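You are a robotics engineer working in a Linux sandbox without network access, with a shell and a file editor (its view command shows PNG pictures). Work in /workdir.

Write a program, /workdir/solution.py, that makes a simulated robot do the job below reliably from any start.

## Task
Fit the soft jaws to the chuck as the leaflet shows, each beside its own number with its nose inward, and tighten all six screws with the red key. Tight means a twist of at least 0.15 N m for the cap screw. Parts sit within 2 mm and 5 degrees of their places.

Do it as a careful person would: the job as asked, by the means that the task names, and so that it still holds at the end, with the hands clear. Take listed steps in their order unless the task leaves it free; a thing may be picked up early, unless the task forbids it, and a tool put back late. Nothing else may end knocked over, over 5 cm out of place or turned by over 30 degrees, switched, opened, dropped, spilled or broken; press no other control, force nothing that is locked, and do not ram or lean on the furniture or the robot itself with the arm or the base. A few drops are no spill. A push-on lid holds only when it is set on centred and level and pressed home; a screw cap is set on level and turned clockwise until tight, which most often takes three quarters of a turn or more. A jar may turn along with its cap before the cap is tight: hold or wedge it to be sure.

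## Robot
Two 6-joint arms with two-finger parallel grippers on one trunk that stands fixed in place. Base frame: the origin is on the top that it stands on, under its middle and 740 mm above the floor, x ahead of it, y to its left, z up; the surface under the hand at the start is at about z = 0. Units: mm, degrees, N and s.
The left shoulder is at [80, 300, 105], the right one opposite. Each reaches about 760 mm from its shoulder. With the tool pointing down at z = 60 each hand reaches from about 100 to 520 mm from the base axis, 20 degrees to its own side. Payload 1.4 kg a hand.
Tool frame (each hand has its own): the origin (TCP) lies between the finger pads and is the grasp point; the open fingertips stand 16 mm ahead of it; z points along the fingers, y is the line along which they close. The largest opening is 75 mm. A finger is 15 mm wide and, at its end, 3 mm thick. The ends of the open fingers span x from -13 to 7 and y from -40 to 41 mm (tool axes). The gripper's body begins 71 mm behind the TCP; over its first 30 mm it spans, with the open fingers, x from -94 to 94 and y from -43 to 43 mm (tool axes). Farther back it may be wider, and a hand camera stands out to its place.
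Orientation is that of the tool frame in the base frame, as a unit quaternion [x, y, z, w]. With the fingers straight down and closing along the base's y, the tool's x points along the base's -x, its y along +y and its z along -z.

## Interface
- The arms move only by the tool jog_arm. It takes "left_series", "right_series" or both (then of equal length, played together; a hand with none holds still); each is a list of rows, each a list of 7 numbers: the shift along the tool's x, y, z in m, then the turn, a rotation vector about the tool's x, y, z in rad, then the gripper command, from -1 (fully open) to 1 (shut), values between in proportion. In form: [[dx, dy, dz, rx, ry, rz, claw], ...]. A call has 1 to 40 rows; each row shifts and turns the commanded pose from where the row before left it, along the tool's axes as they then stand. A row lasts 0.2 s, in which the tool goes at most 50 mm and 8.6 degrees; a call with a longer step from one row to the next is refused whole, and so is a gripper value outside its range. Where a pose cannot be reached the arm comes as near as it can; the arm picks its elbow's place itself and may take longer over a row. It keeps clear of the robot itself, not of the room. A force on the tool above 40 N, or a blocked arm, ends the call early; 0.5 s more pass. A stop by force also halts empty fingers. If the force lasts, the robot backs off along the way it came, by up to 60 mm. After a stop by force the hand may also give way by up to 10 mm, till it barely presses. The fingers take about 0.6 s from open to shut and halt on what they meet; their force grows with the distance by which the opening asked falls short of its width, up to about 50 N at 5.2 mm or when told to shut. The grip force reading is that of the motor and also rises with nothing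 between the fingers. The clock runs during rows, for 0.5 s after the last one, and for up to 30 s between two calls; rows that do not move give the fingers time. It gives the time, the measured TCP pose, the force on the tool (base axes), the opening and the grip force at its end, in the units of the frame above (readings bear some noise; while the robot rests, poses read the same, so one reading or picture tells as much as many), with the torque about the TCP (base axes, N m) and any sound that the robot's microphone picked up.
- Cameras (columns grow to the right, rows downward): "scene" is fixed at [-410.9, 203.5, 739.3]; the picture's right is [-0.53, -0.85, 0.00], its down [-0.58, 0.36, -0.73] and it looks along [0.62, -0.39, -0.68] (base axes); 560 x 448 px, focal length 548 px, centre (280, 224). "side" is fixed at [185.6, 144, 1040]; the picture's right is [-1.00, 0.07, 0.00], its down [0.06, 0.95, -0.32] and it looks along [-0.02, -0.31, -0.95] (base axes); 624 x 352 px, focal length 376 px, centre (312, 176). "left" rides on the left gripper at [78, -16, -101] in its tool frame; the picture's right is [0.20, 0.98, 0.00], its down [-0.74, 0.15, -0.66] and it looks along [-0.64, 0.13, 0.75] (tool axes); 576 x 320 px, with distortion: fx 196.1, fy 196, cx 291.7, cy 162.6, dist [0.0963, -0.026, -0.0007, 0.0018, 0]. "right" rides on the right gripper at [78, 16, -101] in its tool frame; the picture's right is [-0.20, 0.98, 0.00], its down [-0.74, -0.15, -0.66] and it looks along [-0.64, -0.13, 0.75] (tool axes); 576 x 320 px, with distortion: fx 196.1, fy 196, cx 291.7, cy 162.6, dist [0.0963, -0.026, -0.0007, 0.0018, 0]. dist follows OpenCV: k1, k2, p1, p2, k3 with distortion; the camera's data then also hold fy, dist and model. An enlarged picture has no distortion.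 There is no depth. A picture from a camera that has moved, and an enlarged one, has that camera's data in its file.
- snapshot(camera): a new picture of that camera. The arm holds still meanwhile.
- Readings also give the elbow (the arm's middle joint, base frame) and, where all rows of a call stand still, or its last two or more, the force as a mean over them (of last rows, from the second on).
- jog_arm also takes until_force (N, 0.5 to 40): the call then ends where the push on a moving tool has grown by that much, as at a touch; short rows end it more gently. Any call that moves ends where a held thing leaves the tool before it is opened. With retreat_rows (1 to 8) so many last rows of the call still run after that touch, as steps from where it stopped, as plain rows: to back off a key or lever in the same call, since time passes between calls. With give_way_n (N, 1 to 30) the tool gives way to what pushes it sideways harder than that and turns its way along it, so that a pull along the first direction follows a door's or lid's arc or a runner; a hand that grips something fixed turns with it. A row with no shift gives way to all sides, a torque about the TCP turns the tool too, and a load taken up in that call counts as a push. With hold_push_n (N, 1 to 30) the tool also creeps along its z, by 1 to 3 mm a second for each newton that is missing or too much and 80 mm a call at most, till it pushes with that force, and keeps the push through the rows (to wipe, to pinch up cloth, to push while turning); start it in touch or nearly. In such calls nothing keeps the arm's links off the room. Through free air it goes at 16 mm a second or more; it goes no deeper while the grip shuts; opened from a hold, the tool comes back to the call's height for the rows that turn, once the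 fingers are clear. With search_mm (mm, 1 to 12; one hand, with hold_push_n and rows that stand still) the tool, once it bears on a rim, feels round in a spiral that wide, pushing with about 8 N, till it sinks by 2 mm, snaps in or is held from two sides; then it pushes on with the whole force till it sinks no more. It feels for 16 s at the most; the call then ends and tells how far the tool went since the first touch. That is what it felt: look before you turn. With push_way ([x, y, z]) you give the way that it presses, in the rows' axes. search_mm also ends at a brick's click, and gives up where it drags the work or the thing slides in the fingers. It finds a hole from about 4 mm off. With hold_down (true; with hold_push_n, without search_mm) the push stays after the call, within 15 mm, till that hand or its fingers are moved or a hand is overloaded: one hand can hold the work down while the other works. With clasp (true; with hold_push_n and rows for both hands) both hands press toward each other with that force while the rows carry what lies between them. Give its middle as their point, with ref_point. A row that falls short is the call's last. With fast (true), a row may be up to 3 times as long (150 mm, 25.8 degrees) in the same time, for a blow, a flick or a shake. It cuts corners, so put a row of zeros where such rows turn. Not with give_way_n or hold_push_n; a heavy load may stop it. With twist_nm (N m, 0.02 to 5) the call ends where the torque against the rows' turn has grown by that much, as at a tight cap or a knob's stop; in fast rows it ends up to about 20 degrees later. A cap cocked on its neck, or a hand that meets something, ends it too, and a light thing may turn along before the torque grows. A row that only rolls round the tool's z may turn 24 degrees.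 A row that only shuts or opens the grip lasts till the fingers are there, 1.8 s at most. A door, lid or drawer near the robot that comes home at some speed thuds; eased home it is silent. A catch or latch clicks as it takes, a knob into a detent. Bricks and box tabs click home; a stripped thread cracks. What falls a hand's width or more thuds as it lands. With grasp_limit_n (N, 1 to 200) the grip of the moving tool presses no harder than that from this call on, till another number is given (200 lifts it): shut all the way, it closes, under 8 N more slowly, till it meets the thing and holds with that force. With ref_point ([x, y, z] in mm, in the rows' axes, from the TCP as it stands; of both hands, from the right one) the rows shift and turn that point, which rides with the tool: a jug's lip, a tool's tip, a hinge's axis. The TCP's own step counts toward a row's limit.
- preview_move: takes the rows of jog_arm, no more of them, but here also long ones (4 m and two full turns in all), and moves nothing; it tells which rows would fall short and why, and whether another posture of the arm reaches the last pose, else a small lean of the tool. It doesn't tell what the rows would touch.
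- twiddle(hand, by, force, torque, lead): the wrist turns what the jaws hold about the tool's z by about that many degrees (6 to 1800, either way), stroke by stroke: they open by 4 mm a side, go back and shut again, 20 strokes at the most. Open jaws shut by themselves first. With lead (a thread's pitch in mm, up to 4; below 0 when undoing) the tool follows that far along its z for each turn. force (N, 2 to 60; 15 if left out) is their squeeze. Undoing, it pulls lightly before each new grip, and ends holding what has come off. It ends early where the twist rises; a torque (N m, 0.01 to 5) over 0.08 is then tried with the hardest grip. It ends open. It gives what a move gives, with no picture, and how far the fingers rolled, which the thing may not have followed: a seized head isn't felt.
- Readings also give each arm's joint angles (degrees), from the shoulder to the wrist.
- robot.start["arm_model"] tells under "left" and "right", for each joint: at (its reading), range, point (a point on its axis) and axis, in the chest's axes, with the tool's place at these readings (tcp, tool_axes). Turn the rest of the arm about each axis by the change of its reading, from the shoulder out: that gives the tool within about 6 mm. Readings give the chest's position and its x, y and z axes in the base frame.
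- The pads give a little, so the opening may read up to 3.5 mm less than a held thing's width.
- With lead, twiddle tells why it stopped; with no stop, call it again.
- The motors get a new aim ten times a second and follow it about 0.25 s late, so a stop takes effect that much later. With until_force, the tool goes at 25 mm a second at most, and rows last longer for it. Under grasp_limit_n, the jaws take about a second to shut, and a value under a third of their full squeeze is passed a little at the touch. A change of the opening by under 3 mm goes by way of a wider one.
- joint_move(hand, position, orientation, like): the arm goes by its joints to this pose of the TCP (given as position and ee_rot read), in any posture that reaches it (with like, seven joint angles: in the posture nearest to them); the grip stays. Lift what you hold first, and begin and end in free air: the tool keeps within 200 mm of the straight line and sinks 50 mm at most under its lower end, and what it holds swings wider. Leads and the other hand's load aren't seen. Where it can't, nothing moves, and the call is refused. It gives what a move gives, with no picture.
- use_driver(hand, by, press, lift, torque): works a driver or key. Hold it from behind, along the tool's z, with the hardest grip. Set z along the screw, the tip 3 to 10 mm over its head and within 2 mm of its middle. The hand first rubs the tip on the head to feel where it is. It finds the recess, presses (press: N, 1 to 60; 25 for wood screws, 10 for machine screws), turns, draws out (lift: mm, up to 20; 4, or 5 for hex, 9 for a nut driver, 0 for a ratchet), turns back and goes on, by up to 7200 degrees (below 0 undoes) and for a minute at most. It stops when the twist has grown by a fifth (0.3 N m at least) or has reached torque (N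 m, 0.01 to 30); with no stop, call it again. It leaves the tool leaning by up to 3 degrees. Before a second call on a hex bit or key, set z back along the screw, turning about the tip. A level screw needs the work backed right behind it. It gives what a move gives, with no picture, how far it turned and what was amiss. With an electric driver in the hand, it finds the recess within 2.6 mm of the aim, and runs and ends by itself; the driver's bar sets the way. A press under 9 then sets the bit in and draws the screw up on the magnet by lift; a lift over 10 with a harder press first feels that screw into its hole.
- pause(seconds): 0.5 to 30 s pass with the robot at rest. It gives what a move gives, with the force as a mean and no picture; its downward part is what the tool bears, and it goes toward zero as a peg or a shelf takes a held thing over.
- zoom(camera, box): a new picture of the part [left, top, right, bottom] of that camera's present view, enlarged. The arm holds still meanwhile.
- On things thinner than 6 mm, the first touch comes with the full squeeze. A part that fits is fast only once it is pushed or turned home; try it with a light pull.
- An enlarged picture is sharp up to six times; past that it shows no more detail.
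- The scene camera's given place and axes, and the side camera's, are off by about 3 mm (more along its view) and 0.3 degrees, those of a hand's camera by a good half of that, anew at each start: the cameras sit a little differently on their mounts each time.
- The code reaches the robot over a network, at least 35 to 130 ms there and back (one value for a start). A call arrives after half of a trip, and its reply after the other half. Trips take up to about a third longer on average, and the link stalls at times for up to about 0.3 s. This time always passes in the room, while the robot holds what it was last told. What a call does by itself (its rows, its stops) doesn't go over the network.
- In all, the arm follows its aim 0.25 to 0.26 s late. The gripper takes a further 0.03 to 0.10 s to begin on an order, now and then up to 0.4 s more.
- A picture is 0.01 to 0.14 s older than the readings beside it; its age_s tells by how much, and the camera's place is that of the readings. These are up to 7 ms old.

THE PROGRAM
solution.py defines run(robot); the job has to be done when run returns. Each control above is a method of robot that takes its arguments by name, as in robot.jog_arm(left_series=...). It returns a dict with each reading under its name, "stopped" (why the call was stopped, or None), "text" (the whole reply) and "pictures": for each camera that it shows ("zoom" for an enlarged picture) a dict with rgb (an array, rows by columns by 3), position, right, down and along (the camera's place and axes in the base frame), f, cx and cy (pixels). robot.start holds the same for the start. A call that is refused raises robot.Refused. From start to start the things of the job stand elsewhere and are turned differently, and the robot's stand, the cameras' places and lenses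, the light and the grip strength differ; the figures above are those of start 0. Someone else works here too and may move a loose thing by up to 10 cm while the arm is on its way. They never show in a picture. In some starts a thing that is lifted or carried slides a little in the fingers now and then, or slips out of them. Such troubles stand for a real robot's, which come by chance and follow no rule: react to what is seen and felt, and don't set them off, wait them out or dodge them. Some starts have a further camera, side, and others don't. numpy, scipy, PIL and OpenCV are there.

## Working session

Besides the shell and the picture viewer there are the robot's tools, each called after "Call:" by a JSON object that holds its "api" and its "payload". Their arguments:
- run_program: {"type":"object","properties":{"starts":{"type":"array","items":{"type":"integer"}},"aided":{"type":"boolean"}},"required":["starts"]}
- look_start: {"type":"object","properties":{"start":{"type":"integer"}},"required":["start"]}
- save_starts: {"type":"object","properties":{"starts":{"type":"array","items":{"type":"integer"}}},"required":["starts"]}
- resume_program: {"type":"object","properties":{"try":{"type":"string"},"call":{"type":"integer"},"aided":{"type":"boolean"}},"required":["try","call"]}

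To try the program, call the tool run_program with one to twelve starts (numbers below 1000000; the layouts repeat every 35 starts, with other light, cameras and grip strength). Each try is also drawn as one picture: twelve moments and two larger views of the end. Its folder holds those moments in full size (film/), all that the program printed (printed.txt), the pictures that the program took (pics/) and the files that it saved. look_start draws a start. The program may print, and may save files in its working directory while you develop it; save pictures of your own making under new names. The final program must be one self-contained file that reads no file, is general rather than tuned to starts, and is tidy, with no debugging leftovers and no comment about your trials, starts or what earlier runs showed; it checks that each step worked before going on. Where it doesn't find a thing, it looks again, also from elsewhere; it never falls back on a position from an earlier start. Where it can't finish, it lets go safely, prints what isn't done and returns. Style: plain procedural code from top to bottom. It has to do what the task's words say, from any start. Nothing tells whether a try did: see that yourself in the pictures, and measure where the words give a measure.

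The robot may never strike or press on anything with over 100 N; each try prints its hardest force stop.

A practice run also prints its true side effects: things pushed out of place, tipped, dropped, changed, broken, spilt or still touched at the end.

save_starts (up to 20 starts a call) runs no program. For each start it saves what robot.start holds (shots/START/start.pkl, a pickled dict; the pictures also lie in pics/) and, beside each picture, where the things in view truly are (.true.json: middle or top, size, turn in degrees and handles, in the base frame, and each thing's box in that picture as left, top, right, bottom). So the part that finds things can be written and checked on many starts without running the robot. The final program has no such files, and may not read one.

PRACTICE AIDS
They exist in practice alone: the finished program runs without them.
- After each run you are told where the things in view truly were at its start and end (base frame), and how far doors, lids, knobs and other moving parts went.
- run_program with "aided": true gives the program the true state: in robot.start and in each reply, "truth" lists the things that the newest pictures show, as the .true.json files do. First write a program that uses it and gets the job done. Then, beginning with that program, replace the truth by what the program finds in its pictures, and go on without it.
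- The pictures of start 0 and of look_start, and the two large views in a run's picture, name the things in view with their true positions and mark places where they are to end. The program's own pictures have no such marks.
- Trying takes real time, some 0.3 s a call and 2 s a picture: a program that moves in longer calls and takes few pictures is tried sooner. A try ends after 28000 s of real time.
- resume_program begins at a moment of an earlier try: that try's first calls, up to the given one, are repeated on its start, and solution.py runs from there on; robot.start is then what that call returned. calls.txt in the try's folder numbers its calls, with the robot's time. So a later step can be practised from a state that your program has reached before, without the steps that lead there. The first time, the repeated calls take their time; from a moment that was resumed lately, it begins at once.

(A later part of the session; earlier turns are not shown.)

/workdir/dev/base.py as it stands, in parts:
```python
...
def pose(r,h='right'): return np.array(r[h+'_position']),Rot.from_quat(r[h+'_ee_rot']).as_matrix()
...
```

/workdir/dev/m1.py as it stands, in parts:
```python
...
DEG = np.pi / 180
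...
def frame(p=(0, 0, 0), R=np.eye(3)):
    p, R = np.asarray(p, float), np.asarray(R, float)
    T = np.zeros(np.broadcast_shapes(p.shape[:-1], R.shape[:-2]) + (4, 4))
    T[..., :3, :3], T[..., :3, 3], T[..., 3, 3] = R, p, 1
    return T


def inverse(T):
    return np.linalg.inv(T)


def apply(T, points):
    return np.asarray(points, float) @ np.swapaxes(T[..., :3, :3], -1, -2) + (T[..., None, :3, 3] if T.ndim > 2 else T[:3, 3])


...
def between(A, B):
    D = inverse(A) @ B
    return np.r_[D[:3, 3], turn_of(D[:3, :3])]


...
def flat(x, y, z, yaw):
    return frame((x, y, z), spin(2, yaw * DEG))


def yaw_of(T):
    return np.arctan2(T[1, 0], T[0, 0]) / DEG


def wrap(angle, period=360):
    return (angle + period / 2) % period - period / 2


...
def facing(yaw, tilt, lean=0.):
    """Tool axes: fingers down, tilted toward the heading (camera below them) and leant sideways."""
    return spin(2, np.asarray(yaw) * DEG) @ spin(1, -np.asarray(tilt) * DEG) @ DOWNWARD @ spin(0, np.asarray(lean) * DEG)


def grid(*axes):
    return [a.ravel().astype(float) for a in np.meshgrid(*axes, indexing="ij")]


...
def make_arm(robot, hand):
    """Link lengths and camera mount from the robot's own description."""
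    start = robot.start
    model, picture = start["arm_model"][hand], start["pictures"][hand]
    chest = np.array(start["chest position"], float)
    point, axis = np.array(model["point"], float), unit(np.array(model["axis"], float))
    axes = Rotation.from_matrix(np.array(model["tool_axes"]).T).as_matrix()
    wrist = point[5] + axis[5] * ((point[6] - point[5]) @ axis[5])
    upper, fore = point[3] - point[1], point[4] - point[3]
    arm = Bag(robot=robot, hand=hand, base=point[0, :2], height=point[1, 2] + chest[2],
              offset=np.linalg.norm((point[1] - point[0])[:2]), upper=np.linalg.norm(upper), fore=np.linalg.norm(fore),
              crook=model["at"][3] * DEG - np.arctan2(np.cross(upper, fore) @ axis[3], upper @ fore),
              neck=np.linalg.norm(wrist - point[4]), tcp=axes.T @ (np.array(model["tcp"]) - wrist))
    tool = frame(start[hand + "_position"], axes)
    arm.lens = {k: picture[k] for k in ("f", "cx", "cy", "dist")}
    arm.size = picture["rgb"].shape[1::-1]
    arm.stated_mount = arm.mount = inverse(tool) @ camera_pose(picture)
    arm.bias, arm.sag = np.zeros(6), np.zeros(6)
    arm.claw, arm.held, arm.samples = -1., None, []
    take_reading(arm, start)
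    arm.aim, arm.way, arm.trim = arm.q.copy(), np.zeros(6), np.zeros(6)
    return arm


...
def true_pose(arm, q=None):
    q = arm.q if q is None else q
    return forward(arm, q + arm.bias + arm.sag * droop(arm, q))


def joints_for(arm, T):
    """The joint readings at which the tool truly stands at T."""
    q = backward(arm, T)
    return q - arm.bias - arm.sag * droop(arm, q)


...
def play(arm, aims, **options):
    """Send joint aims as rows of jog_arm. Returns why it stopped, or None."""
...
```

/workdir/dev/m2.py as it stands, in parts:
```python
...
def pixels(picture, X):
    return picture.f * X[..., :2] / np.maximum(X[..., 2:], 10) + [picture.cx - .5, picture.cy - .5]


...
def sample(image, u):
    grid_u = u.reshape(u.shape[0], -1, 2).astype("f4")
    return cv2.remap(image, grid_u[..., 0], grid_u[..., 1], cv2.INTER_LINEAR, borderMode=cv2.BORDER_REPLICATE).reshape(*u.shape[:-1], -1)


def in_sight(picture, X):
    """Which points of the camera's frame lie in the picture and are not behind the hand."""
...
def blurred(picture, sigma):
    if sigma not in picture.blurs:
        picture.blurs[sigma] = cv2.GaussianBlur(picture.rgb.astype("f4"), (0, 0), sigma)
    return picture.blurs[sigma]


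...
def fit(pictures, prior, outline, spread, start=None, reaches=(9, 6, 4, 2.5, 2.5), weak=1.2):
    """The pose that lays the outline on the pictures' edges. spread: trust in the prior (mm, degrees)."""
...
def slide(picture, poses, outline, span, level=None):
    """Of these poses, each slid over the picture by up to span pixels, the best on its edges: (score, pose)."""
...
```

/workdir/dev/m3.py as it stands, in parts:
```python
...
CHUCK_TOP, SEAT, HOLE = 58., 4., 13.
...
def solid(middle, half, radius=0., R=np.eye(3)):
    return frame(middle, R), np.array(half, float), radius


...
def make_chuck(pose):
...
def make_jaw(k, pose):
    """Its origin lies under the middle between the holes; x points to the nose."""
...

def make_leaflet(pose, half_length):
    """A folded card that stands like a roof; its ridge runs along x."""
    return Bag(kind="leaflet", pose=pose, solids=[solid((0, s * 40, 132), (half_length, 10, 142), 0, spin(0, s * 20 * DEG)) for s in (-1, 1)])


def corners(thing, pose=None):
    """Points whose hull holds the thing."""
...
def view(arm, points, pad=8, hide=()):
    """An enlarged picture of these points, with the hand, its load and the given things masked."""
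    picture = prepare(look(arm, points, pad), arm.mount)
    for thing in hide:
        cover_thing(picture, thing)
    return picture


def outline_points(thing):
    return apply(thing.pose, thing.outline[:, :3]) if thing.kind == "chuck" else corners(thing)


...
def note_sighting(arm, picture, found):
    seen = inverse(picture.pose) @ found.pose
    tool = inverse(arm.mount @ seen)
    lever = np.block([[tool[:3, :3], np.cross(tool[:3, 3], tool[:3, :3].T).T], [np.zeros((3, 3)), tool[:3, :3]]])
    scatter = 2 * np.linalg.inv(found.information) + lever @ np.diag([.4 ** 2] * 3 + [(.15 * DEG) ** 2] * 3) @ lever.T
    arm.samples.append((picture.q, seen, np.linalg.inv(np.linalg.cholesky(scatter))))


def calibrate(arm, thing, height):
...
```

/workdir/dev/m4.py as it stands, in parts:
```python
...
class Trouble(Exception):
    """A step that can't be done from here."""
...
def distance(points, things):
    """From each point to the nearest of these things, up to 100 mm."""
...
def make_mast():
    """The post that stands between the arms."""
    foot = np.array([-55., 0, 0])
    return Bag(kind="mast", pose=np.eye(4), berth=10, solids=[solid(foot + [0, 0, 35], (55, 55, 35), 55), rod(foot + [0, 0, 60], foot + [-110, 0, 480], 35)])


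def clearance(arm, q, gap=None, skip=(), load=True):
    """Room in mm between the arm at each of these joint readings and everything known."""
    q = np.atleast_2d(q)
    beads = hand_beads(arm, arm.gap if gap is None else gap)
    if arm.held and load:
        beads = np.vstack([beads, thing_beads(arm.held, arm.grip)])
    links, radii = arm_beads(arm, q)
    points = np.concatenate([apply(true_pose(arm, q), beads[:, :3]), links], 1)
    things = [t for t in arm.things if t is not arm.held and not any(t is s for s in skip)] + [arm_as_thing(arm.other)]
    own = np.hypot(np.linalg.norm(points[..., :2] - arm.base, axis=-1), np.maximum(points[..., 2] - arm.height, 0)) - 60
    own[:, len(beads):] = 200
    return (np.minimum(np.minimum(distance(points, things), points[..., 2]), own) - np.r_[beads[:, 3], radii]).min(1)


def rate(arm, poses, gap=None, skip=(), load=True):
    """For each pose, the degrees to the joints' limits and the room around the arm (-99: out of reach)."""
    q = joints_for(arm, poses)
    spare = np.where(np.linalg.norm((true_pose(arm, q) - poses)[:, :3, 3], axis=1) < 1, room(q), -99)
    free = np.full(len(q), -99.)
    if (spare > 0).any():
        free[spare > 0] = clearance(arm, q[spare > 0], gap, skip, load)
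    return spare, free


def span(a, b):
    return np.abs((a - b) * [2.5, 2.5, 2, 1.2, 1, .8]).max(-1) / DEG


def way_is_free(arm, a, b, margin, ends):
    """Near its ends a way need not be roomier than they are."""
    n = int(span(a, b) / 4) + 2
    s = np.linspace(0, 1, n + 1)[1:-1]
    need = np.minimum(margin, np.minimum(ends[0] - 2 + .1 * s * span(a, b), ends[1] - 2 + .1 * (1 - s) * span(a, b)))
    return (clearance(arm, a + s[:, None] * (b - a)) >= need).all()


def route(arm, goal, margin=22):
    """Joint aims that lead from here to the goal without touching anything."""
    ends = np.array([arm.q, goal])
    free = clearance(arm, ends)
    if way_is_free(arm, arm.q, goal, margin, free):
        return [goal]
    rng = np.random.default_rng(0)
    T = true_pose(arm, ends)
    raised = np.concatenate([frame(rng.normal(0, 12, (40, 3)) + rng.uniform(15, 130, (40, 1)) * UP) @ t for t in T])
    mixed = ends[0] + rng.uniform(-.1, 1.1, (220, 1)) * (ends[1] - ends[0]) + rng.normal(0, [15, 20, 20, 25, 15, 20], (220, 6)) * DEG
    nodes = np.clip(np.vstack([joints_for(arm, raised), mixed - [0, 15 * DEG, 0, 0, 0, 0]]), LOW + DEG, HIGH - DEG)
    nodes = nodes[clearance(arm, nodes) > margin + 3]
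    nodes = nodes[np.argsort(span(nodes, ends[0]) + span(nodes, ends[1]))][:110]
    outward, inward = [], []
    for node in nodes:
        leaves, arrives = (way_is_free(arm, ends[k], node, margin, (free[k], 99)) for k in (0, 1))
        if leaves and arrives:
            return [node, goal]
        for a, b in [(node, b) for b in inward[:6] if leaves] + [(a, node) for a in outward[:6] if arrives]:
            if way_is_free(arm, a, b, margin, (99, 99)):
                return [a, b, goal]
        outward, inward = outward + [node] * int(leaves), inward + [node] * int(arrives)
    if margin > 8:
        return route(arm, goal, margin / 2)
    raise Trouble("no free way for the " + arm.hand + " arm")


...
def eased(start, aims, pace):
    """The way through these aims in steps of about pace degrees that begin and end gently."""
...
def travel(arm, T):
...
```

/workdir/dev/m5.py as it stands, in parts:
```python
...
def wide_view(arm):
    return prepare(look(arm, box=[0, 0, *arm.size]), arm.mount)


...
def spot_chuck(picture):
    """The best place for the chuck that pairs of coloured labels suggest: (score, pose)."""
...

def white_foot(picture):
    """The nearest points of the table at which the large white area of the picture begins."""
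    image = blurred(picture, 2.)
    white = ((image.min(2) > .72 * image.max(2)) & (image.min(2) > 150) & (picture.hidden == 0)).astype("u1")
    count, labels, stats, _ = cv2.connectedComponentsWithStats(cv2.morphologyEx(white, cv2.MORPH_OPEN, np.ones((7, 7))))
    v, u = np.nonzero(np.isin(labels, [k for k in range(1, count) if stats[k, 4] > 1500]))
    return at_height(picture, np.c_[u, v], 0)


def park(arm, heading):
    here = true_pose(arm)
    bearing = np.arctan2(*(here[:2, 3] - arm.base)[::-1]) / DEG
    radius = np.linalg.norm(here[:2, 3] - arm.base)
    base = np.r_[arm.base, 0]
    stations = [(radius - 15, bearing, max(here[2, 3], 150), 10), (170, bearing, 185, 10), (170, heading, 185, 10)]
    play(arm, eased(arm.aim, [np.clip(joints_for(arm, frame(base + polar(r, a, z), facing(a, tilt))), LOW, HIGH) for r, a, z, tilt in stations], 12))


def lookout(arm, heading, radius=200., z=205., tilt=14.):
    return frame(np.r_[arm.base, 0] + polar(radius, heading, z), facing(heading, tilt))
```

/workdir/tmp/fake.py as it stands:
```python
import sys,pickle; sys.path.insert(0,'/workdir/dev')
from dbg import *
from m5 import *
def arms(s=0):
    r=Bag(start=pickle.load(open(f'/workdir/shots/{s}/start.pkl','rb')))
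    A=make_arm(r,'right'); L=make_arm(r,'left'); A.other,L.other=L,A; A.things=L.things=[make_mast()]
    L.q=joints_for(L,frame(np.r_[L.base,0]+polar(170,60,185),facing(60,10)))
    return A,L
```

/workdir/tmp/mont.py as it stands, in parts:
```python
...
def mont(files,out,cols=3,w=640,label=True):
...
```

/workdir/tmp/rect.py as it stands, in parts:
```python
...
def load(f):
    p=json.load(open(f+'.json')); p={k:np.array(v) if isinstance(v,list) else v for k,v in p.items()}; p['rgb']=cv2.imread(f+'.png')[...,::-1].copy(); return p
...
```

View /workdir/tmp/a.jpg

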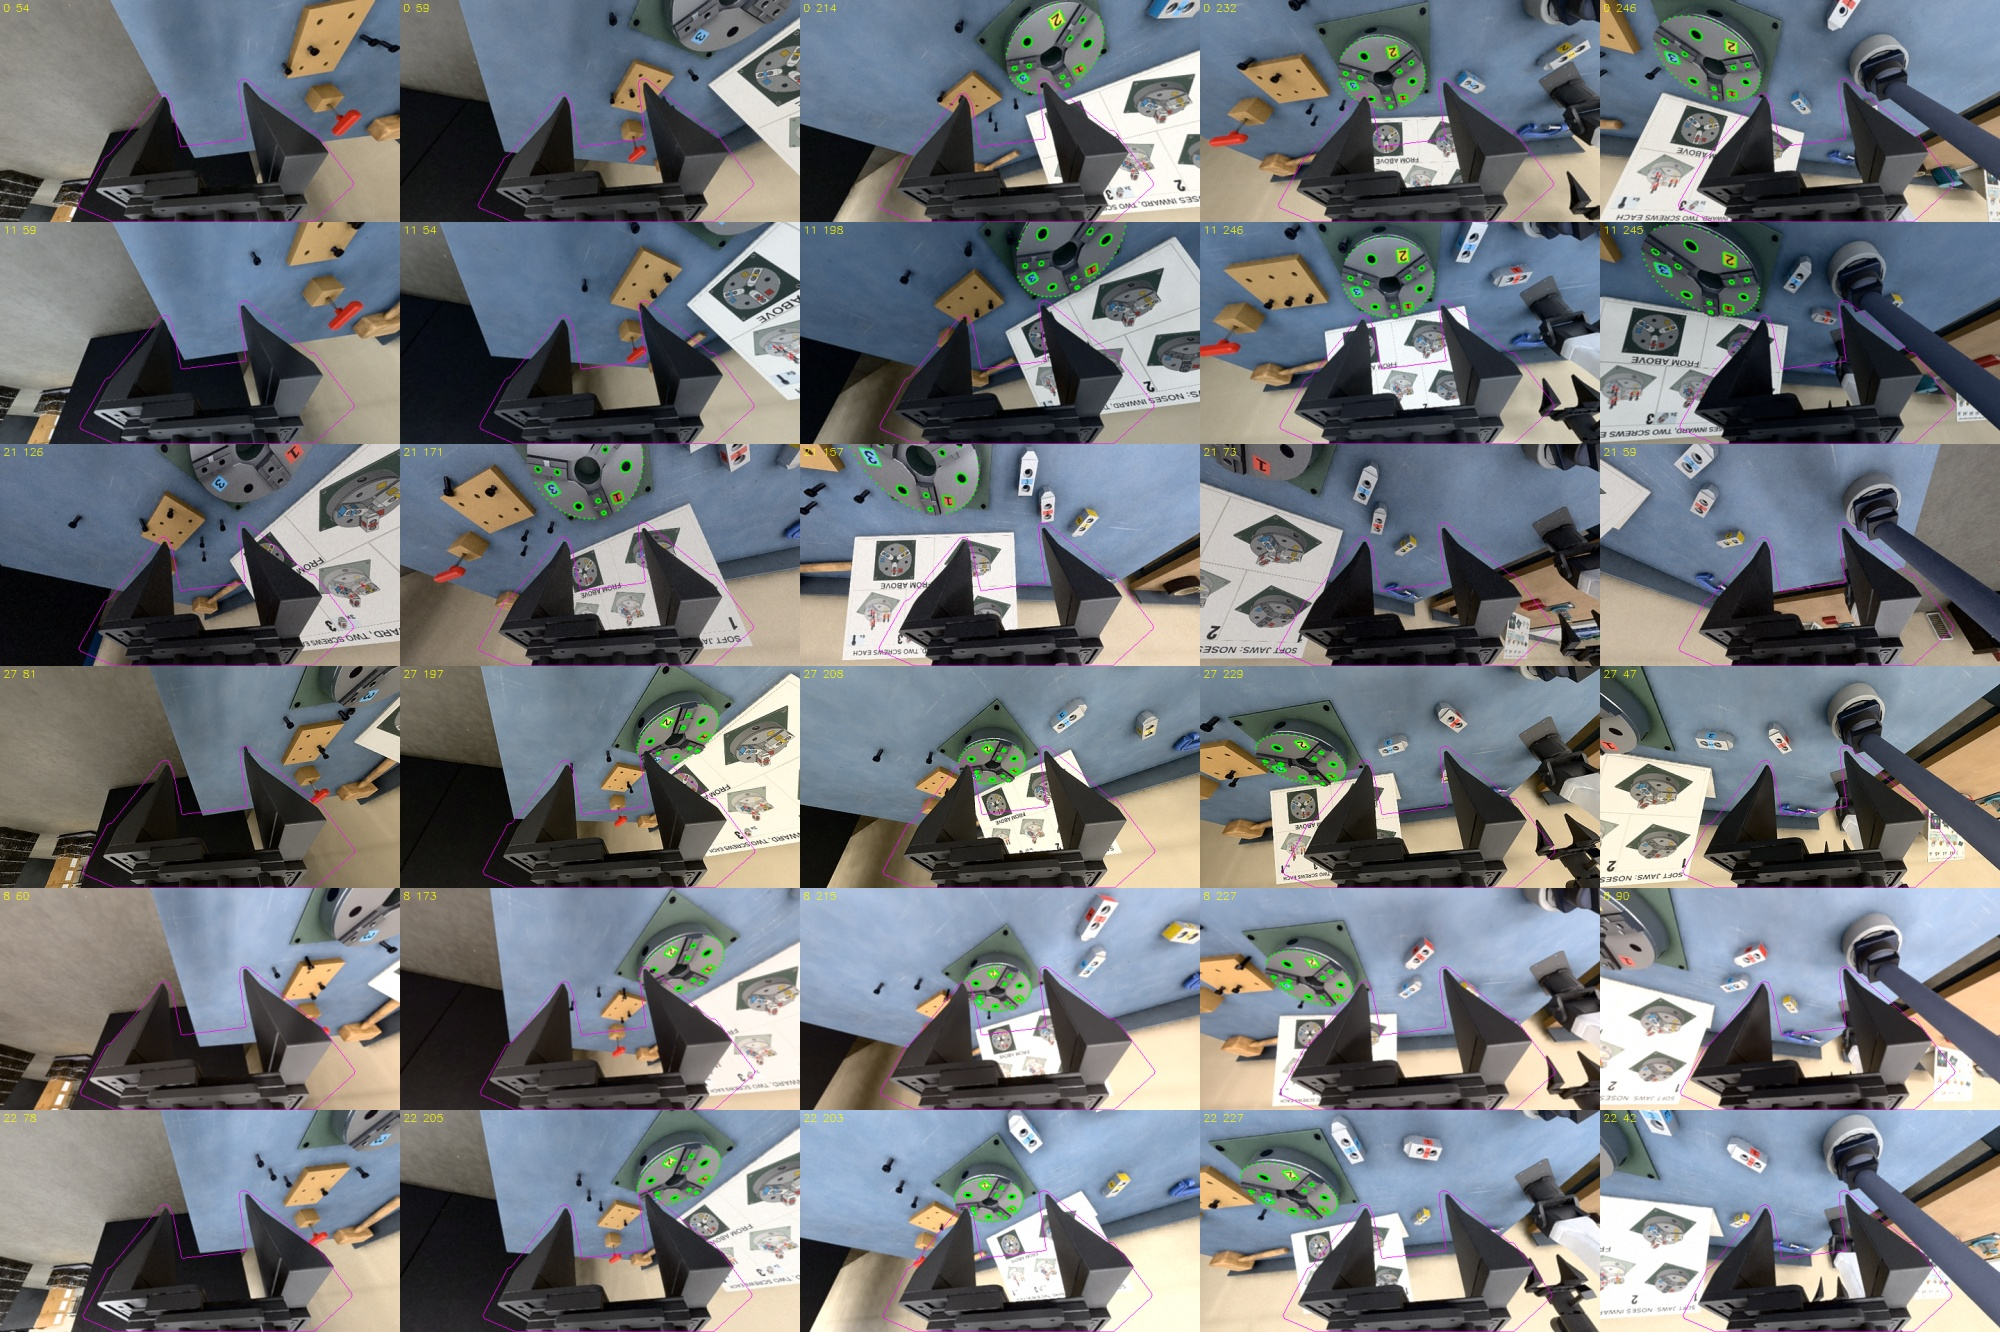

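```bash
cd /workdir; python3 - <<'E'
s=open('dev/m5.py').read()
a=s.index('def white_foot'); b=s.index('def park')
s=s[:a]+'''def table_map(pictures, middle, half, step, z=0.):
    """The pictures laid on a level plane: their colours (NaN where unseen) and the plane's points."""
    axis = np.arange(-half, half + 1, step)
    points = np.stack([*np.meshgrid(middle[0] + axis, middle[1] + axis), np.full((len(axis),) * 2, z)], -1)
    layers = []
    for picture in pictures:
        X = apply(inverse(picture.pose), points)
        layers.append(np.where(in_sight(picture, X)[..., None], sample(blurred(picture, 1.), pixels(picture, X)), np.nan))
    return np.array(layers), points


def spot_leaflet(pictures, chuck):
    """The card's foot is a long straight border between the table and white paper behind it."""
    layers, points = table_map(pictures, chuck.pose[:2, 3], 480, 4.)
    white, n = layers.min(-1), len(points)
    seen = np.isfinite(white)
    white = (np.nansum(white, 0) / np.maximum(seen.sum(0), 1)).astype("f4")
    planes = np.dstack([white, seen.any(0).astype("f4")])
    best = (0., None)
    for yaw in range(0, 360, 2):
        M = cv2.getRotationMatrix2D(((n - 1) / 2,) * 2, yaw, 1)
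        turned = cv2.warpAffine(planes, M, (n, n))

        def mean(width, dx, dy):
            box = np.roll(cv2.blur(turned, (width, 4)), (-dy, -dx), (0, 1))
            return box[..., 0] / np.maximum(box[..., 1], .01), box[..., 1]
        (paper, a), (table, b) = mean(105, 0, 3), mean(105, 0, -2)
        score = (paper - table) * np.minimum(np.minimum(a, b) / .7, 1)
        for side in (-1, 1):
            (inner, a), (outer, b) = mean(5, side * 49, 3), mean(5, side * 57, 3)
            score += .2 * (inner - outer) * np.minimum(a, b)
        score[:n // 2 + 20] = score[n // 2 + 70:] = 0
        v, u = np.unravel_index(np.argmax(score), score.shape)
        if score[v, u] > best[0]:
            best = score[v, u], flat(*chuck.pose[:2, 3], 0, yaw) @ frame((4 * (u - (n - 1) / 2), 4 * (v - (n - 1) / 2) + 96, 0))
    return best


'''+s[b:]
open('dev/m5.py','w').write(s)
E
cat > tmp/v.py <<'E'
from fake import *
import time
ims=[]
for s in (0,11,21,27,8,22,19,25):
    A,L=arms(s)
    pics,tr,mt=pickle.load(open(f'runs/011_start{s}/pics.pkl','rb'))
    ch=None; t0=time.time()
    for p in pics:
        sc,T=spot_chuck(p)
        if sc>140:
            ch=make_chuck(T); f=fit([p],T,ch.outline,(20,20,20,6,6,6),reaches=(4,2.5,2)); note_sighting(A,p,f)
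    t1=time.time(); ZSPREAD[0]=1; r=calibrate(A,ch,58); 
    for p in pics: p.pose=true_pose(A,p.q)@A.mount
    t2=time.time();sc,T=spot_leaflet(pics,ch); t3=time.time()
    t=[t for t in tr if t['name']=='chuck leaflet'][0]
    print(s,len(A.samples),round(r,2),A.bias/DEG,ch.pose[:3,3],round(yaw_of(ch.pose),1),'leaf',round(sc),T[:2,3],round(yaw_of(T)),t['centre'],t['yaw'],np.array([t1-t0,t2-t1,t3-t2]))
    lay,P=table_map(pics,ch.pose[:2,3],480,2.); ims.append(np.nan_to_num(np.nanmedian(lay,0))[::-1,:,::-1].astype('u1'))
mont(ims,'tmp/a.jpg',4,480)
E
python3 tmp/v.py 2>&1 | grep -v -i warn
```

```text
  lay,P=table_map(pics,ch.pose[:2,3],480,2.); ims.append(np.nan_to_num(np.nanmedian(lay,0))[::-1,:,::-1].astype('u1'))
0 3 0.67 [ 0.01 -0.27  0.28  4.83  0.28  2.83] [ 258.91 -142.48   57.94] 44.7 leaf 164 [440.18  98.  ] -54 [458.0, 91.0, 133.0] -54.0 [1.43 0.27 0.95]
11 3 0.89 [-0.    0.12 -0.51 -0.36 -1.76  0.76] [ 249.99 -108.7    57.93] 44.2 leaf 156 [439.71  54.19] -42 [431.0, 55.0, 133.0] -41.0 [1.56 0.24 0.93]
21 2 0.21 [ 0.   -0.42 -0.19  2.79  1.02  0.47] [ 236.64 -352.33   57.94] -0.4 leaf 140 [ 527.34 -380.15] -82 [532.0, -371.0, 133.0] -81.0 [1.42 0.16 0.94]
27 3 0.46 [-0.   -0.21 -0.73 -0.56 -2.35  0.76] [ 428.51 -207.84   57.94] 45.4 leaf 121 [637.57 -61.56] -46 [618.0, -69.0, 133.0] -45.0 [1.23 0.17 0.95]
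8 3 0.3 [ 0.    0.07 -0.11  1.73  0.19 -0.97] [ 412.76 -217.65   57.94] 44.8 leaf 124 [693.39 -44.08] -52 [691.0, -40.0, 133.0] -52.0 [1.15 0.16 0.95]
22 3 0.31 [-0.01  0.31 -1.15 -3.52 -1.25 -1.95] [ 440.4  -211.54   57.91] 45.2 leaf 148 [657.04  11.78] -36 [628.0, 6.0, 133.0] -36.0 [1.23 0.15 0.86]
19 3 0.51 [ 0.    0.15 -0.89  0.66  1.62  3.78] [ 316.72 -111.02   57.86] 44.4 leaf 98 [534.34 -11.96] -48 [524.0, -9.0, 133.0] -47.0 [1.53 0.23 0.96]
25 3 0.8 [ 0.    0.46 -0.11  1.07 -1.09  1.39] [ 275.04 -145.61   57.92] 44.2 leaf 115 [411.56  58.51] -46 [427.0, 73.0, 133.0] -49.0 [1.91 0.25 0.83]
```

View /workdir/tmp/a.jpg

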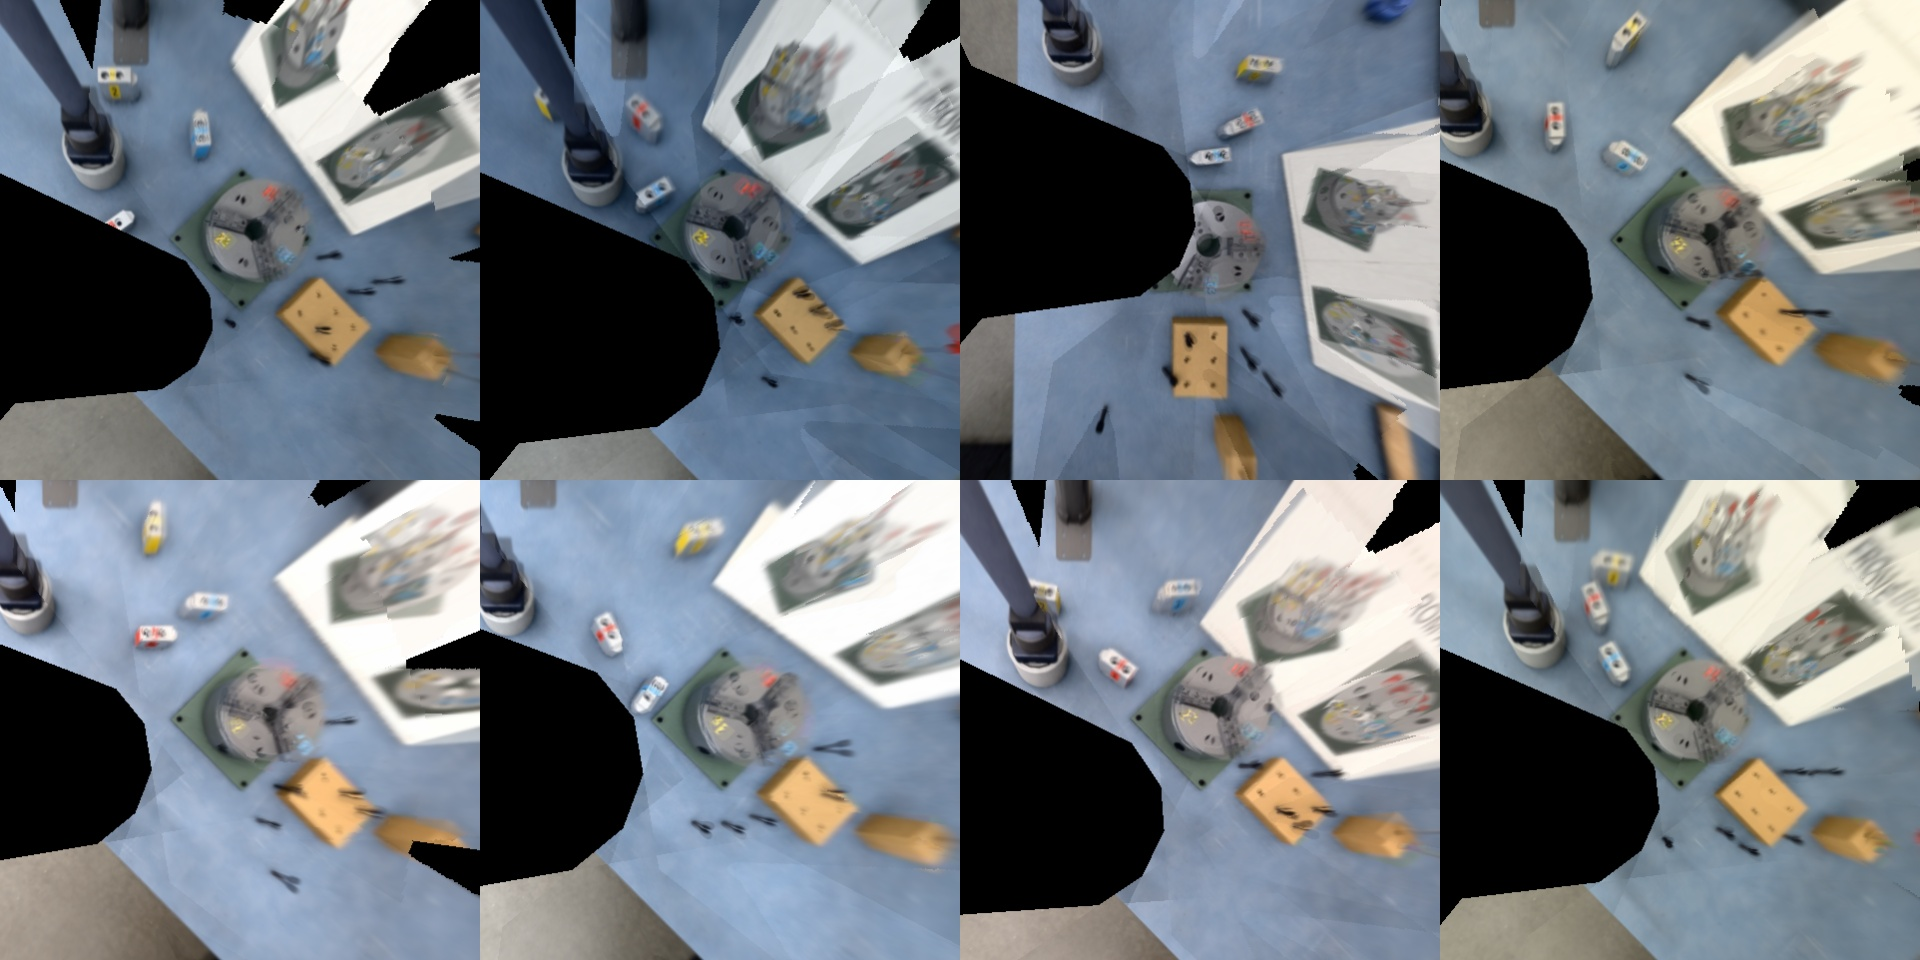

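```bash
cd /workdir; python3 - <<'E'
s=open('dev/m4.py').read()
s=s.replace("def clearance(arm, q, gap=None, skip=(), load=True):","def clearance(arm, q, gap=None, skip=(), load=True, floor=0.):")
s=s.replace("distance(points, things), points[..., 2]), own)","distance(points, things), points[..., 2] - floor), own)")
s=s.replace("def rate(arm, poses, gap=None, skip=(), load=True):","def rate(arm, poses, gap=None, skip=(), load=True, floor=0.):")
s=s.replace("clearance(arm, q[spare > 0], gap, skip, load)","clearance(arm, q[spare > 0], gap, skip, load, floor)")
s=s.replace("ends[0] - 2 + .1 * s * span(a, b), ends[1] - 2 + .1 * (1 - s) * span(a, b)","ends[0] - 2 + .2 * s * span(a, b), ends[1] - 2 + .2 * (1 - s) * span(a, b)")
s=s.replace("(b - a)) >= need","(b - a), floor=arm.floor) >= need").replace("free = clearance(arm, ends)","free = clearance(arm, ends, floor=arm.floor)").replace("clearance(arm, nodes) > margin","clearance(arm, nodes, floor=arm.floor) > margin")
s=s.replace("foot = np.array([-55., 0, 0])","foot = np.array([-15., 0, 0])")
open('dev/m4.py','w').write(s)
s=open('dev/m1.py').read()
s=s.replace("arm.claw, arm.held, arm.samples = -1., None, []","arm.claw, arm.held, arm.samples, arm.floor = -1., None, [], 105.")
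open('dev/m1.py','w').write(s)
s=open('dev/m3.py').read()
s=s.replace('''def make_leaflet(pose, half_length):''','''def make_leaflet(pose, berth):''').replace("kind=\"leaflet\", pose=pose, solids=[solid((0, s * 40, 132), (half_length, 10, 142)","kind=\"leaflet\", pose=pose, berth=berth, solids=[solid((0, s * 38, 130), (218, 10, 143)")
open('dev/m3.py','w').write(s)
E
cat >> dev/m5.py <<'E'


def bearing_of(arm, point):
    return np.arctan2(*(np.asarray(point)[:2] - arm.base)[::-1]) / DEG


def locate(picture, thing, poses, reach, spread, level=True):
    """Search for the thing within reach (mm) of these poses, then fit it. spread as for fit."""
    scale = picture.f / np.linalg.norm(poses[0][:3, 3] - picture.pose[:3, 3])
    score, T = slide(picture, poses, thing.outline, reach * scale, level or None)
    coarse = max(4., reach * scale / 6)
    found = fit([picture], T, thing.outline, spread, reaches=(coarse, (coarse + 3) / 2, 3, 2.5, 2.5))
    found.score = score
    return found


def viewpoints(arm, point, spot, yaws, tilts, leans, margin):
    """Free poses from which the point lies at that spot of the tool's frame, with their joint readings."""
    yaw, tilt, lean = grid(bearing_of(arm, point) + np.array(yaws), tilts, leans)
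    R = facing(yaw, tilt, lean)
    poses = frame(point - R @ np.array(spot, float), R)
    spare, free = rate(arm, poses, floor=arm.floor)
    poses = poses[(spare > 3) & (free > margin)]
    return poses, joints_for(arm, poses)


def spread_out(arm, poses, q, count):
    """That many of the poses, as unlike as can be, in an order that keeps the way short."""
    chosen = [np.argmin(span(q, arm.q))]
    while len(chosen) < min(count, len(q)):
        chosen.append(np.argmax(np.min([np.linalg.norm((q - q[k]) * [1, 1.5, 1.5, 1, 1.2, .7], axis=1) for k in chosen], 0)))
    here, order = arm.q, []
    while chosen:
        order.append(chosen.pop(np.argmin(span(q[chosen], here))))
        here = q[order[-1]]
    return poses[order]


def sight(arm, thing, reach, hide=()):
    """Look at a thing that stands about where it is thought to be. Returns the picture and the fit."""
    picture = view(arm, outline_points(thing), 4 + reach, hide)
    return picture, locate(picture, thing, [thing.pose], reach, (reach, reach, reach, 4, 4, 5), False)


def calibrate_on(arm, thing, height, spot, count):
    point = apply(thing.pose, (0, 0, 0 if thing.kind == "chuck" else 20))
    poses, q = viewpoints(arm, point, spot, range(-105, 106, 15), (-10, 0, 10, 20, 30, 40, 50), (-25, -12, 0, 12, 25), 12)
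    if len(poses) == 0:
        raise Trouble("no place to look at the " + thing.kind + " from")
    for T in spread_out(arm, poses, q, count):
        travel(arm, T)
        picture, found = sight(arm, thing, 14)
        print("cal", round(found.share, 2), found.count, between(thing.pose, found.pose)[:3], arm.q / DEG)
        if found.share > .55 and found.count > 70:
            note_sighting(arm, picture, found)
            misfit = calibrate(arm, thing, height)
    print("calibrated", misfit, arm.bias / DEG, arm.sag / DEG, between(arm.stated_mount, arm.mount) / [1, 1, 1, DEG, DEG, DEG], thing.pose[:3, 3], yaw_of(thing.pose))


def find_chuck(arm):
    """Sweep the table with the hand's camera; find the chuck and the leaflet, and calibrate on the chuck."""
    pictures, chuck = [], None
    for heading in (-45, -15, 10, 35, 60, 85):
        play(arm, eased(arm.aim, [joints_for(arm, lookout(arm, heading, 180, 195, 8))], 12))
        pictures.append(wide_view(arm))
        count, T = spot_chuck(pictures[-1])
        if count > 130:
            chuck = make_chuck(T)
            picture, found = sight(arm, chuck, 5)
            note_sighting(arm, picture, found)
    if chuck is None:
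        raise Trouble("the chuck isn't found")
    calibrate(arm, chuck, CHUCK_TOP)
    leaflet = make_leaflet(np.eye(4), 25)
    arm.things += [chuck, leaflet]
    for berth in (25, 8):
        for picture in pictures:
            picture.pose = true_pose(arm, picture.q) @ arm.mount
        leaflet.pose, leaflet.berth = spot_leaflet(pictures, chuck)[1], berth
        print("leaflet", leaflet.pose[:2, 3], yaw_of(leaflet.pose))
        if berth == 25:
            calibrate_on(arm, chuck, CHUCK_TOP, (25, 0, 105), 9)
    return chuck
E
cat > dev/rec.py <<'E'
"""Development helpers: call counting, checkpoints."""
import pickle, numpy as np, time
np.set_printoptions(precision=2,suppress=True,linewidth=200)
class Counted:
    def __init__(s,robot,n=0): s.r=robot; s.n=n; s.start=robot.start; s.Refused=robot.Refused
    def __getattr__(s,name):
        f=getattr(s.r,name)
        def g(**k):
            out=f(**k); s.n+=1; s.last=out
            if out.get('sound') or 'sound' in out['text'] or 'heard' in out['text']: print('  [call %d] SOUND'%s.n,[l for l in out['text'].split('\n') if 'sound' in l or 'heard' in l])
            return out
        return g
def save(name,robot,arms,**state):
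    for a in arms: a.robot=None; a.reading={k:v for k,v in a.reading.items() if k!='pictures'}
    pickle.dump((robot.n,arms,state),open(name+'.pkl','wb')); print('CHECKPOINT',name,'call',robot.n)
    for a in arms: a.robot=robot
def load(path,robot):
    n,arms,state=pickle.load(open(path,'rb')); r=Counted(robot,n)
    for a in arms: a.robot=r
    return r,arms,state
E
cat > solution.py <<'E'
import sys,pickle,time; sys.path.insert(0,'/workdir/dev')
from m5 import *
from rec import *
def run(robot):
    robot=Counted(robot)
    A=make_arm(robot,'right'); L=make_arm(robot,'left'); A.other,L.other=L,A; A.things=L.things=[make_mast()]
    park(L,60); park(A,-45)
    chuck=find_chuck(A)
    tr=robot.start['truth']
    for t in tr:
        if t['name']=='soft jaw':
            T=flat(*t['centre'][:2],0,t['yaw']+180)@frame((-8.5,0,0))
            P,q=viewpoints(A,T[:3,3]+[0,0,20],(15,0,110),range(-60,61,20),(0,15,30),(0,),5)
            if not len(P): continue
            for V in spread_out(A,P,q,2):
                travel(A,V); p=view(A,corners(make_jaw(0,T)),20)
                f=max([locate(p,make_jaw(k,T),[T],12,(15,15,15,4,4,5),False) for k in range(3)],key=lambda f:f.count)
                print('jaw',round(f.share,2),f.pose[:3,3]-T[:3,3],f.pose[:3,2],wrap(yaw_of(f.pose)-yaw_of(T)))
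    save('cal',robot,[A,L],chuck=chuck,truth=tr)
E
```

```text
(no output)
```

Call:
{"api": "run_program", "payload": {"starts": [5,25,22], "aided": true}}

```text
start 5: the program ran to its end; ended at 92 s after 48 calls; force stops 0; side effects: none; picture: runs/012_start5/film.png
truly, at the start (base frame, mm): soft jaw middle [226.0, 51.0, 15.0], turned 136.0 degrees; soft jaw middle [139.0, -73.0, 15.0], turned -160.0 degrees; soft jaw middle [263.0, -135.0, 15.0], turned -31.0 degrees; cap screw middle [432.0, -352.0, 18.0], turned -99.0 degrees; cap screw middle [457.0, -466.0, 18.0], turned -104.0 degrees; cap screw middle [485.0, -540.0, 18.0], turned 5.0 degrees; cap screw middle [506.0, -336.0, 18.0], turned -76.0 degrees; cap screw middle [555.0, -392.0, 24.0], turned 45.0 degrees; cap screw middle [600.0, -395.0, 18.0], turned -12.0 degrees; g clamp middle [269.0, 382.0, 13.0], turned -60.0 degrees; chuck leaflet middle [557.0, -5.0, 133.0], turned -32.0 degrees
truly, at the end (base frame, mm): soft jaw middle [226.0, 51.0, 15.0], turned 136.0 degrees; soft jaw middle [139.0, -73.0, 15.0], turned -160.0 degrees; soft jaw middle [263.0, -135.0, 15.0], turned -31.0 degrees; cap screw middle [432.0, -352.0, 18.0], turned -99.0 degrees; cap screw middle [457.0, -466.0, 18.0], turned -104.0 degrees; cap screw middle [485.0, -540.0, 18.0], turned 5.0 degrees; cap screw middle [506.0, -336.0, 18.0], turned -76.0 degrees; cap screw middle [555.0, -392.0, 24.0], turned 45.0 degrees; cap screw middle [600.0, -395.0, 18.0], turned -12.0 degrees; g clamp middle [269.0, 382.0, 13.0], turned -60.0 degrees; chuck leaflet middle [557.0, -5.0, 133.0], turned -32.0 degrees; duct tape middle [-49.0, 714.0, 24.0], turned -45.0 degrees
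leaflet [558.48  -3.29] -32.00000000000001
cal 0.87 206 [1.05 0.57 2.14] [ 41.26  -1.1  107.56  72.62  52.05  97.42]
cal 0.99 200 [-0.5  -0.21 -0.64] [28.76 17.07 79.23 80.06 33.37 35.34]
cal 0.97 189 [-1.32  0.85 -1.04] [ -0.31  16.46  76.02  83.18 -21.66 -59.66]
cal 0.88 210 [-0.7  -0.05 -1.17] [ -22.19   -1.28  107.82   72.7   -49.45 -104.88]
cal 0.98 196 [ 0.36  2.27 -1.15] [-12.88 -12.55 113.93  49.44 -27.1  -10.69]
cal 0.91 220 [0.29 0.86 1.6 ] [ 14.13 -41.13 139.21  29.32   5.67  -9.64]
cal 0.94 184 [-0.77  0.32 -0.98] [ -1.55 -23.79 121.49  54.61   3.15  90.1 ]
cal 0.93 171 [-1.    1.08 -0.44] [-11.56  17.82  80.03  80.02 -13.65  36.82]
cal 0.92 184 [ 1.43  0.62 -0.19] [ 32.48   1.17  99.45  69.8   14.95 -72.09]
calibrated 0.9610254885463184 [-0.   -0.31  0.35  1.91 -1.47  3.41] [ 0.    0.05 -0.02  0.08 -0.17  0.  ] [ 1.87  0.08 -1.89 -0.04 -0.09 -0.16] [ 376.2  -245.42   58.37] 45.16948482700942
leaflet [556.37   5.18] -32.00000000000001
jaw 0.45 [-8.25  3.25  7.43] [-0.02  0.01  1.  ] -0.06654839061849316
jaw 0.9 [-11.13   6.83   8.59] [ 0.01 -0.02  1.  ] 0.03073385453967603
jaw 0.33 [-9.43  0.76 -0.51] [0.01 0.03 1.  ] 0.33622570041711697
jaw 0.9 [-9.5   7.01  6.51] [ 0.   -0.02  1.  ] -0.1127709980208067
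jaw 0.94 [-9.72  5.43  3.22] [ 0.   -0.02  1.  ] -0.05135899383506626
jaw 0.92 [-10.05   5.82   4.45] [ 0.01 -0.01  1.  ] -0.04704714826132772
CHECKPOINT cal call 48

start 25: the program ran to its end; ended at 89 s after 48 calls; force stops 0; side effects: none; picture: runs/012_start25/film.png
truly, at the start (base frame, mm): soft jaw middle [108.0, 51.0, 15.0], turned 114.0 degrees; soft jaw middle [133.0, 125.0, 15.0], turned -10.0 degrees; soft jaw middle [144.0, -51.0, 15.0], turned 122.0 degrees; cap screw middle [250.0, -382.0, 18.0], turned -48.0 degrees; cap screw middle [358.0, -362.0, 18.0], turned 107.0 degrees; cap screw middle [403.0, -395.0, 18.0], turned -146.0 degrees; cap screw middle [487.0, -246.0, 18.0], turned -59.0 degrees; cap screw middle [479.0, -371.0, 18.0], turned 97.0 degrees; cap screw middle [550.0, -245.0, 18.0], turned 151.0 degrees; t-handle hex key middle [580.0, -368.0, 65.0], turned -45.0 degrees; chuck leaflet middle [427.0, 73.0, 133.0], turned -49.0 degrees; g clamp middle [163.0, 488.0, 13.0], turned -60.0 degrees
truly, at the end (base frame, mm): soft jaw middle [108.0, 51.0, 15.0], turned 114.0 degrees; soft jaw middle [133.0, 125.0, 15.0], turned -10.0 degrees; soft jaw middle [144.0, -51.0, 15.0], turned 122.0 degrees; cap screw middle [250.0, -382.0, 18.0], turned -48.0 degrees; cap screw middle [358.0, -362.0, 18.0], turned 107.0 degrees; cap screw middle [403.0, -395.0, 18.0], turned -146.0 degrees; cap screw middle [487.0, -246.0, 18.0], turned -59.0 degrees; cap screw middle [479.0, -371.0, 18.0], turned 97.0 degrees; cap screw middle [550.0, -245.0, 18.0], turned 151.0 degrees; g clamp middle [163.0, 488.0, 13.0], turned -60.0 degrees; chuck leaflet middle [410.0, 58.0, 133.0], turned -44.0 degrees
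leaflet [412.19  58.51] -46.00000000000001
cal 0.88 202 [1.63 3.8  0.93] [ 71.59 -22.16 122.95  60.1   43.7   35.85]
cal 0.89 201 [-3.41 -0.21 -2.66] [ 53.65 -54.13 141.04  44.2   26.2   31.02]
cal 0.96 171 [ 1.12 -3.   -0.57] [ 34.36 -17.61 109.33  75.94  14.23 101.84]
cal 0.94 166 [-1.76  0.68 -1.  ] [ 10.93   6.    94.16  78.87 -13.74  36.07]
cal 0.99 199 [ 0.14  0.57 -0.4 ] [  33.32  -33.78  124.5    65.65  -13.95 -101.28]
cal 0.91 180 [0.52 0.58 1.28] [ 60.96  -2.28 102.32  80.2   11.32 -79.56]
cal 0.95 173 [-0.85 -0.    1.35] [58.93 13.01 87.38 81.75 26.1   8.34]
cal 0.91 188 [-1.19 -0.09 -0.96] [ 14.35 -46.16 136.96  45.12 -17.4    6.8 ]
cal 0.92 219 [-2.47 -0.1  -2.13] [  -1.41   -6.74  112.39   80.94  -47.19 -101.2 ]
calibrated 1.2955683569283376 [-0.   -0.1  -0.51  1.66 -1.75 -0.05] [-0.    0.1   0.06 -0.02 -0.09  0.  ] [ 3.23  1.48  1.14 -0.15 -0.05 -0.24] [ 272.38 -141.79   61.1 ] 45.729547847591896
leaflet [404.47  69.85] -44.00000000000002
jaw 0.97 [-11.51   3.41  10.24] [ 0.01 -0.01  1.  ] 1.3671853647651915
jaw 0.37 [-9.03 -2.48 10.23] [-0.    0.04  1.  ] 2.2397614086926865
jaw 0.98 [-10.01   3.92  11.23] [ 0.01 -0.02  1.  ] 0.3883972201778363
jaw 0.93 [-12.34   4.49  11.38] [ 0.02 -0.01  1.  ] 0.8106809628244491
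jaw 0.96 [-10.36   3.89   8.66] [ 0.01 -0.02  1.  ] 0.9754890218322316
jaw 0.93 [-9.18  3.12  8.43] [ 0.01 -0.01  1.  ] 0.8273096047363424
CHECKPOINT cal call 48

start 22: the program ran to its end; ended at 79 s after 44 calls; force stops 0; side effects: none; picture: runs/012_start22/film.png
truly, at the start (base frame, mm): soft jaw middle [190.0, -60.0, 15.0], turned 119.0 degrees; soft jaw middle [362.0, 121.0, 15.0], turned -169.0 degrees; soft jaw middle [263.0, -172.0, 15.0], turned 56.0 degrees; cap screw middle [364.0, -420.0, 18.0], turned 66.0 degrees; cap screw middle [479.0, -408.0, 18.0], turned -32.0 degrees; cap screw middle [423.0, -421.0, 18.0], turned 179.0 degrees; cap screw middle [511.0, -236.0, 24.0], turned -112.0 degrees; cap screw middle [590.0, -357.0, 24.0], turned 45.0 degrees; cap screw middle [608.0, -275.0, 18.0], turned -130.0 degrees; g clamp middle [304.0, 417.0, 13.0], turned -60.0 degrees; t-handle hex key middle [721.0, -438.0, 65.0], turned -45.0 degrees; chuck leaflet middle [628.0, 6.0, 133.0], turned -36.0 degrees
truly, at the end (base frame, mm): soft jaw middle [190.0, -60.0, 15.0], turned 119.0 degrees; soft jaw middle [362.0, 121.0, 15.0], turned -169.0 degrees; soft jaw middle [263.0, -172.0, 15.0], turned 56.0 degrees; cap screw middle [364.0, -420.0, 18.0], turned 66.0 degrees; cap screw middle [479.0, -408.0, 18.0], turned -32.0 degrees; cap screw middle [423.0, -421.0, 18.0], turned 179.0 degrees; cap screw middle [511.0, -236.0, 24.0], turned -112.0 degrees; cap screw middle [590.0, -357.0, 24.0], turned 45.0 degrees; cap screw middle [608.0, -275.0, 18.0], turned -130.0 degrees; g clamp middle [304.0, 417.0, 13.0], turned -60.0 degrees; duct tape middle [-14.0, 750.0, 24.0], turned -45.0 degrees; chuck leaflet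 middle [628.0, 6.0, 133.0], turned -36.0 degrees
leaflet [657.62  12.19] -36.000000000000014
cal 0.87 206 [ 1.29 -3.13  0.7 ] [38.54  8.99 97.68 70.7  51.75 92.79]
cal 0.94 202 [ 0.78 -0.04  0.33] [ 30.67   0.52 103.51  51.22  27.47   4.15]
cal 0.85 204 [ 0.25 -0.1   1.37] [  9.39 -23.82 132.21  25.49  -2.11   8.92]
cal 0.92 194 [-0.92 -1.44 -0.54] [ -8.53  -0.93 108.32  47.76 -36.23 -19.09]
cal 0.97 193 [ 0.37  1.26 -0.48] [ -7.08  20.56  77.68  74.69 -21.71  28.82]
cal 0.95 183 [-0.88  0.44 -0.63] [  5.18  -8.58 111.61  56.56   4.48  98.16]
cal 0.91 179 [0.01 0.15 0.05] [ 31.79  24.27  71.66  83.83  16.05 -55.79]
cal 0.97 172 [-0.3  -0.08 -0.45] [ 27.58  -3.79 107.13  57.25   7.56 -74.85]
cal 0.95 200 [-1.07 -0.04 -0.03] [  -3.63    5.26   96.41   73.95  -36.   -109.84]
calibrated 0.762844794924469 [ 0.    0.17 -0.95 -4.13 -1.23 -1.83] [-0.    0.02  0.1  -0.1   0.16  0.  ] [-1.24  1.01  0.76  0.   -0.13 -0.05] [ 441.36 -213.3    55.74] 45.03778849618022
leaflet [655.64   6.78] -36.000000000000014
jaw 0.36 [11.53  7.49 -2.  ] [0.01 0.07 1.  ] -4.128932667369497
jaw 0.32 [ 8.88  3.23 -5.36] [ 0.03 -0.03  1.  ] 1.0998295810983905
jaw 0.32 [10.83 10.68 -2.59] [ 0.02 -0.03  1.  ] 0.8743893150974316
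jaw 0.28 [11.69  5.85 10.64] [-0.12 -0.02  0.99] 3.1049624899853256
CHECKPOINT cal call 44
```

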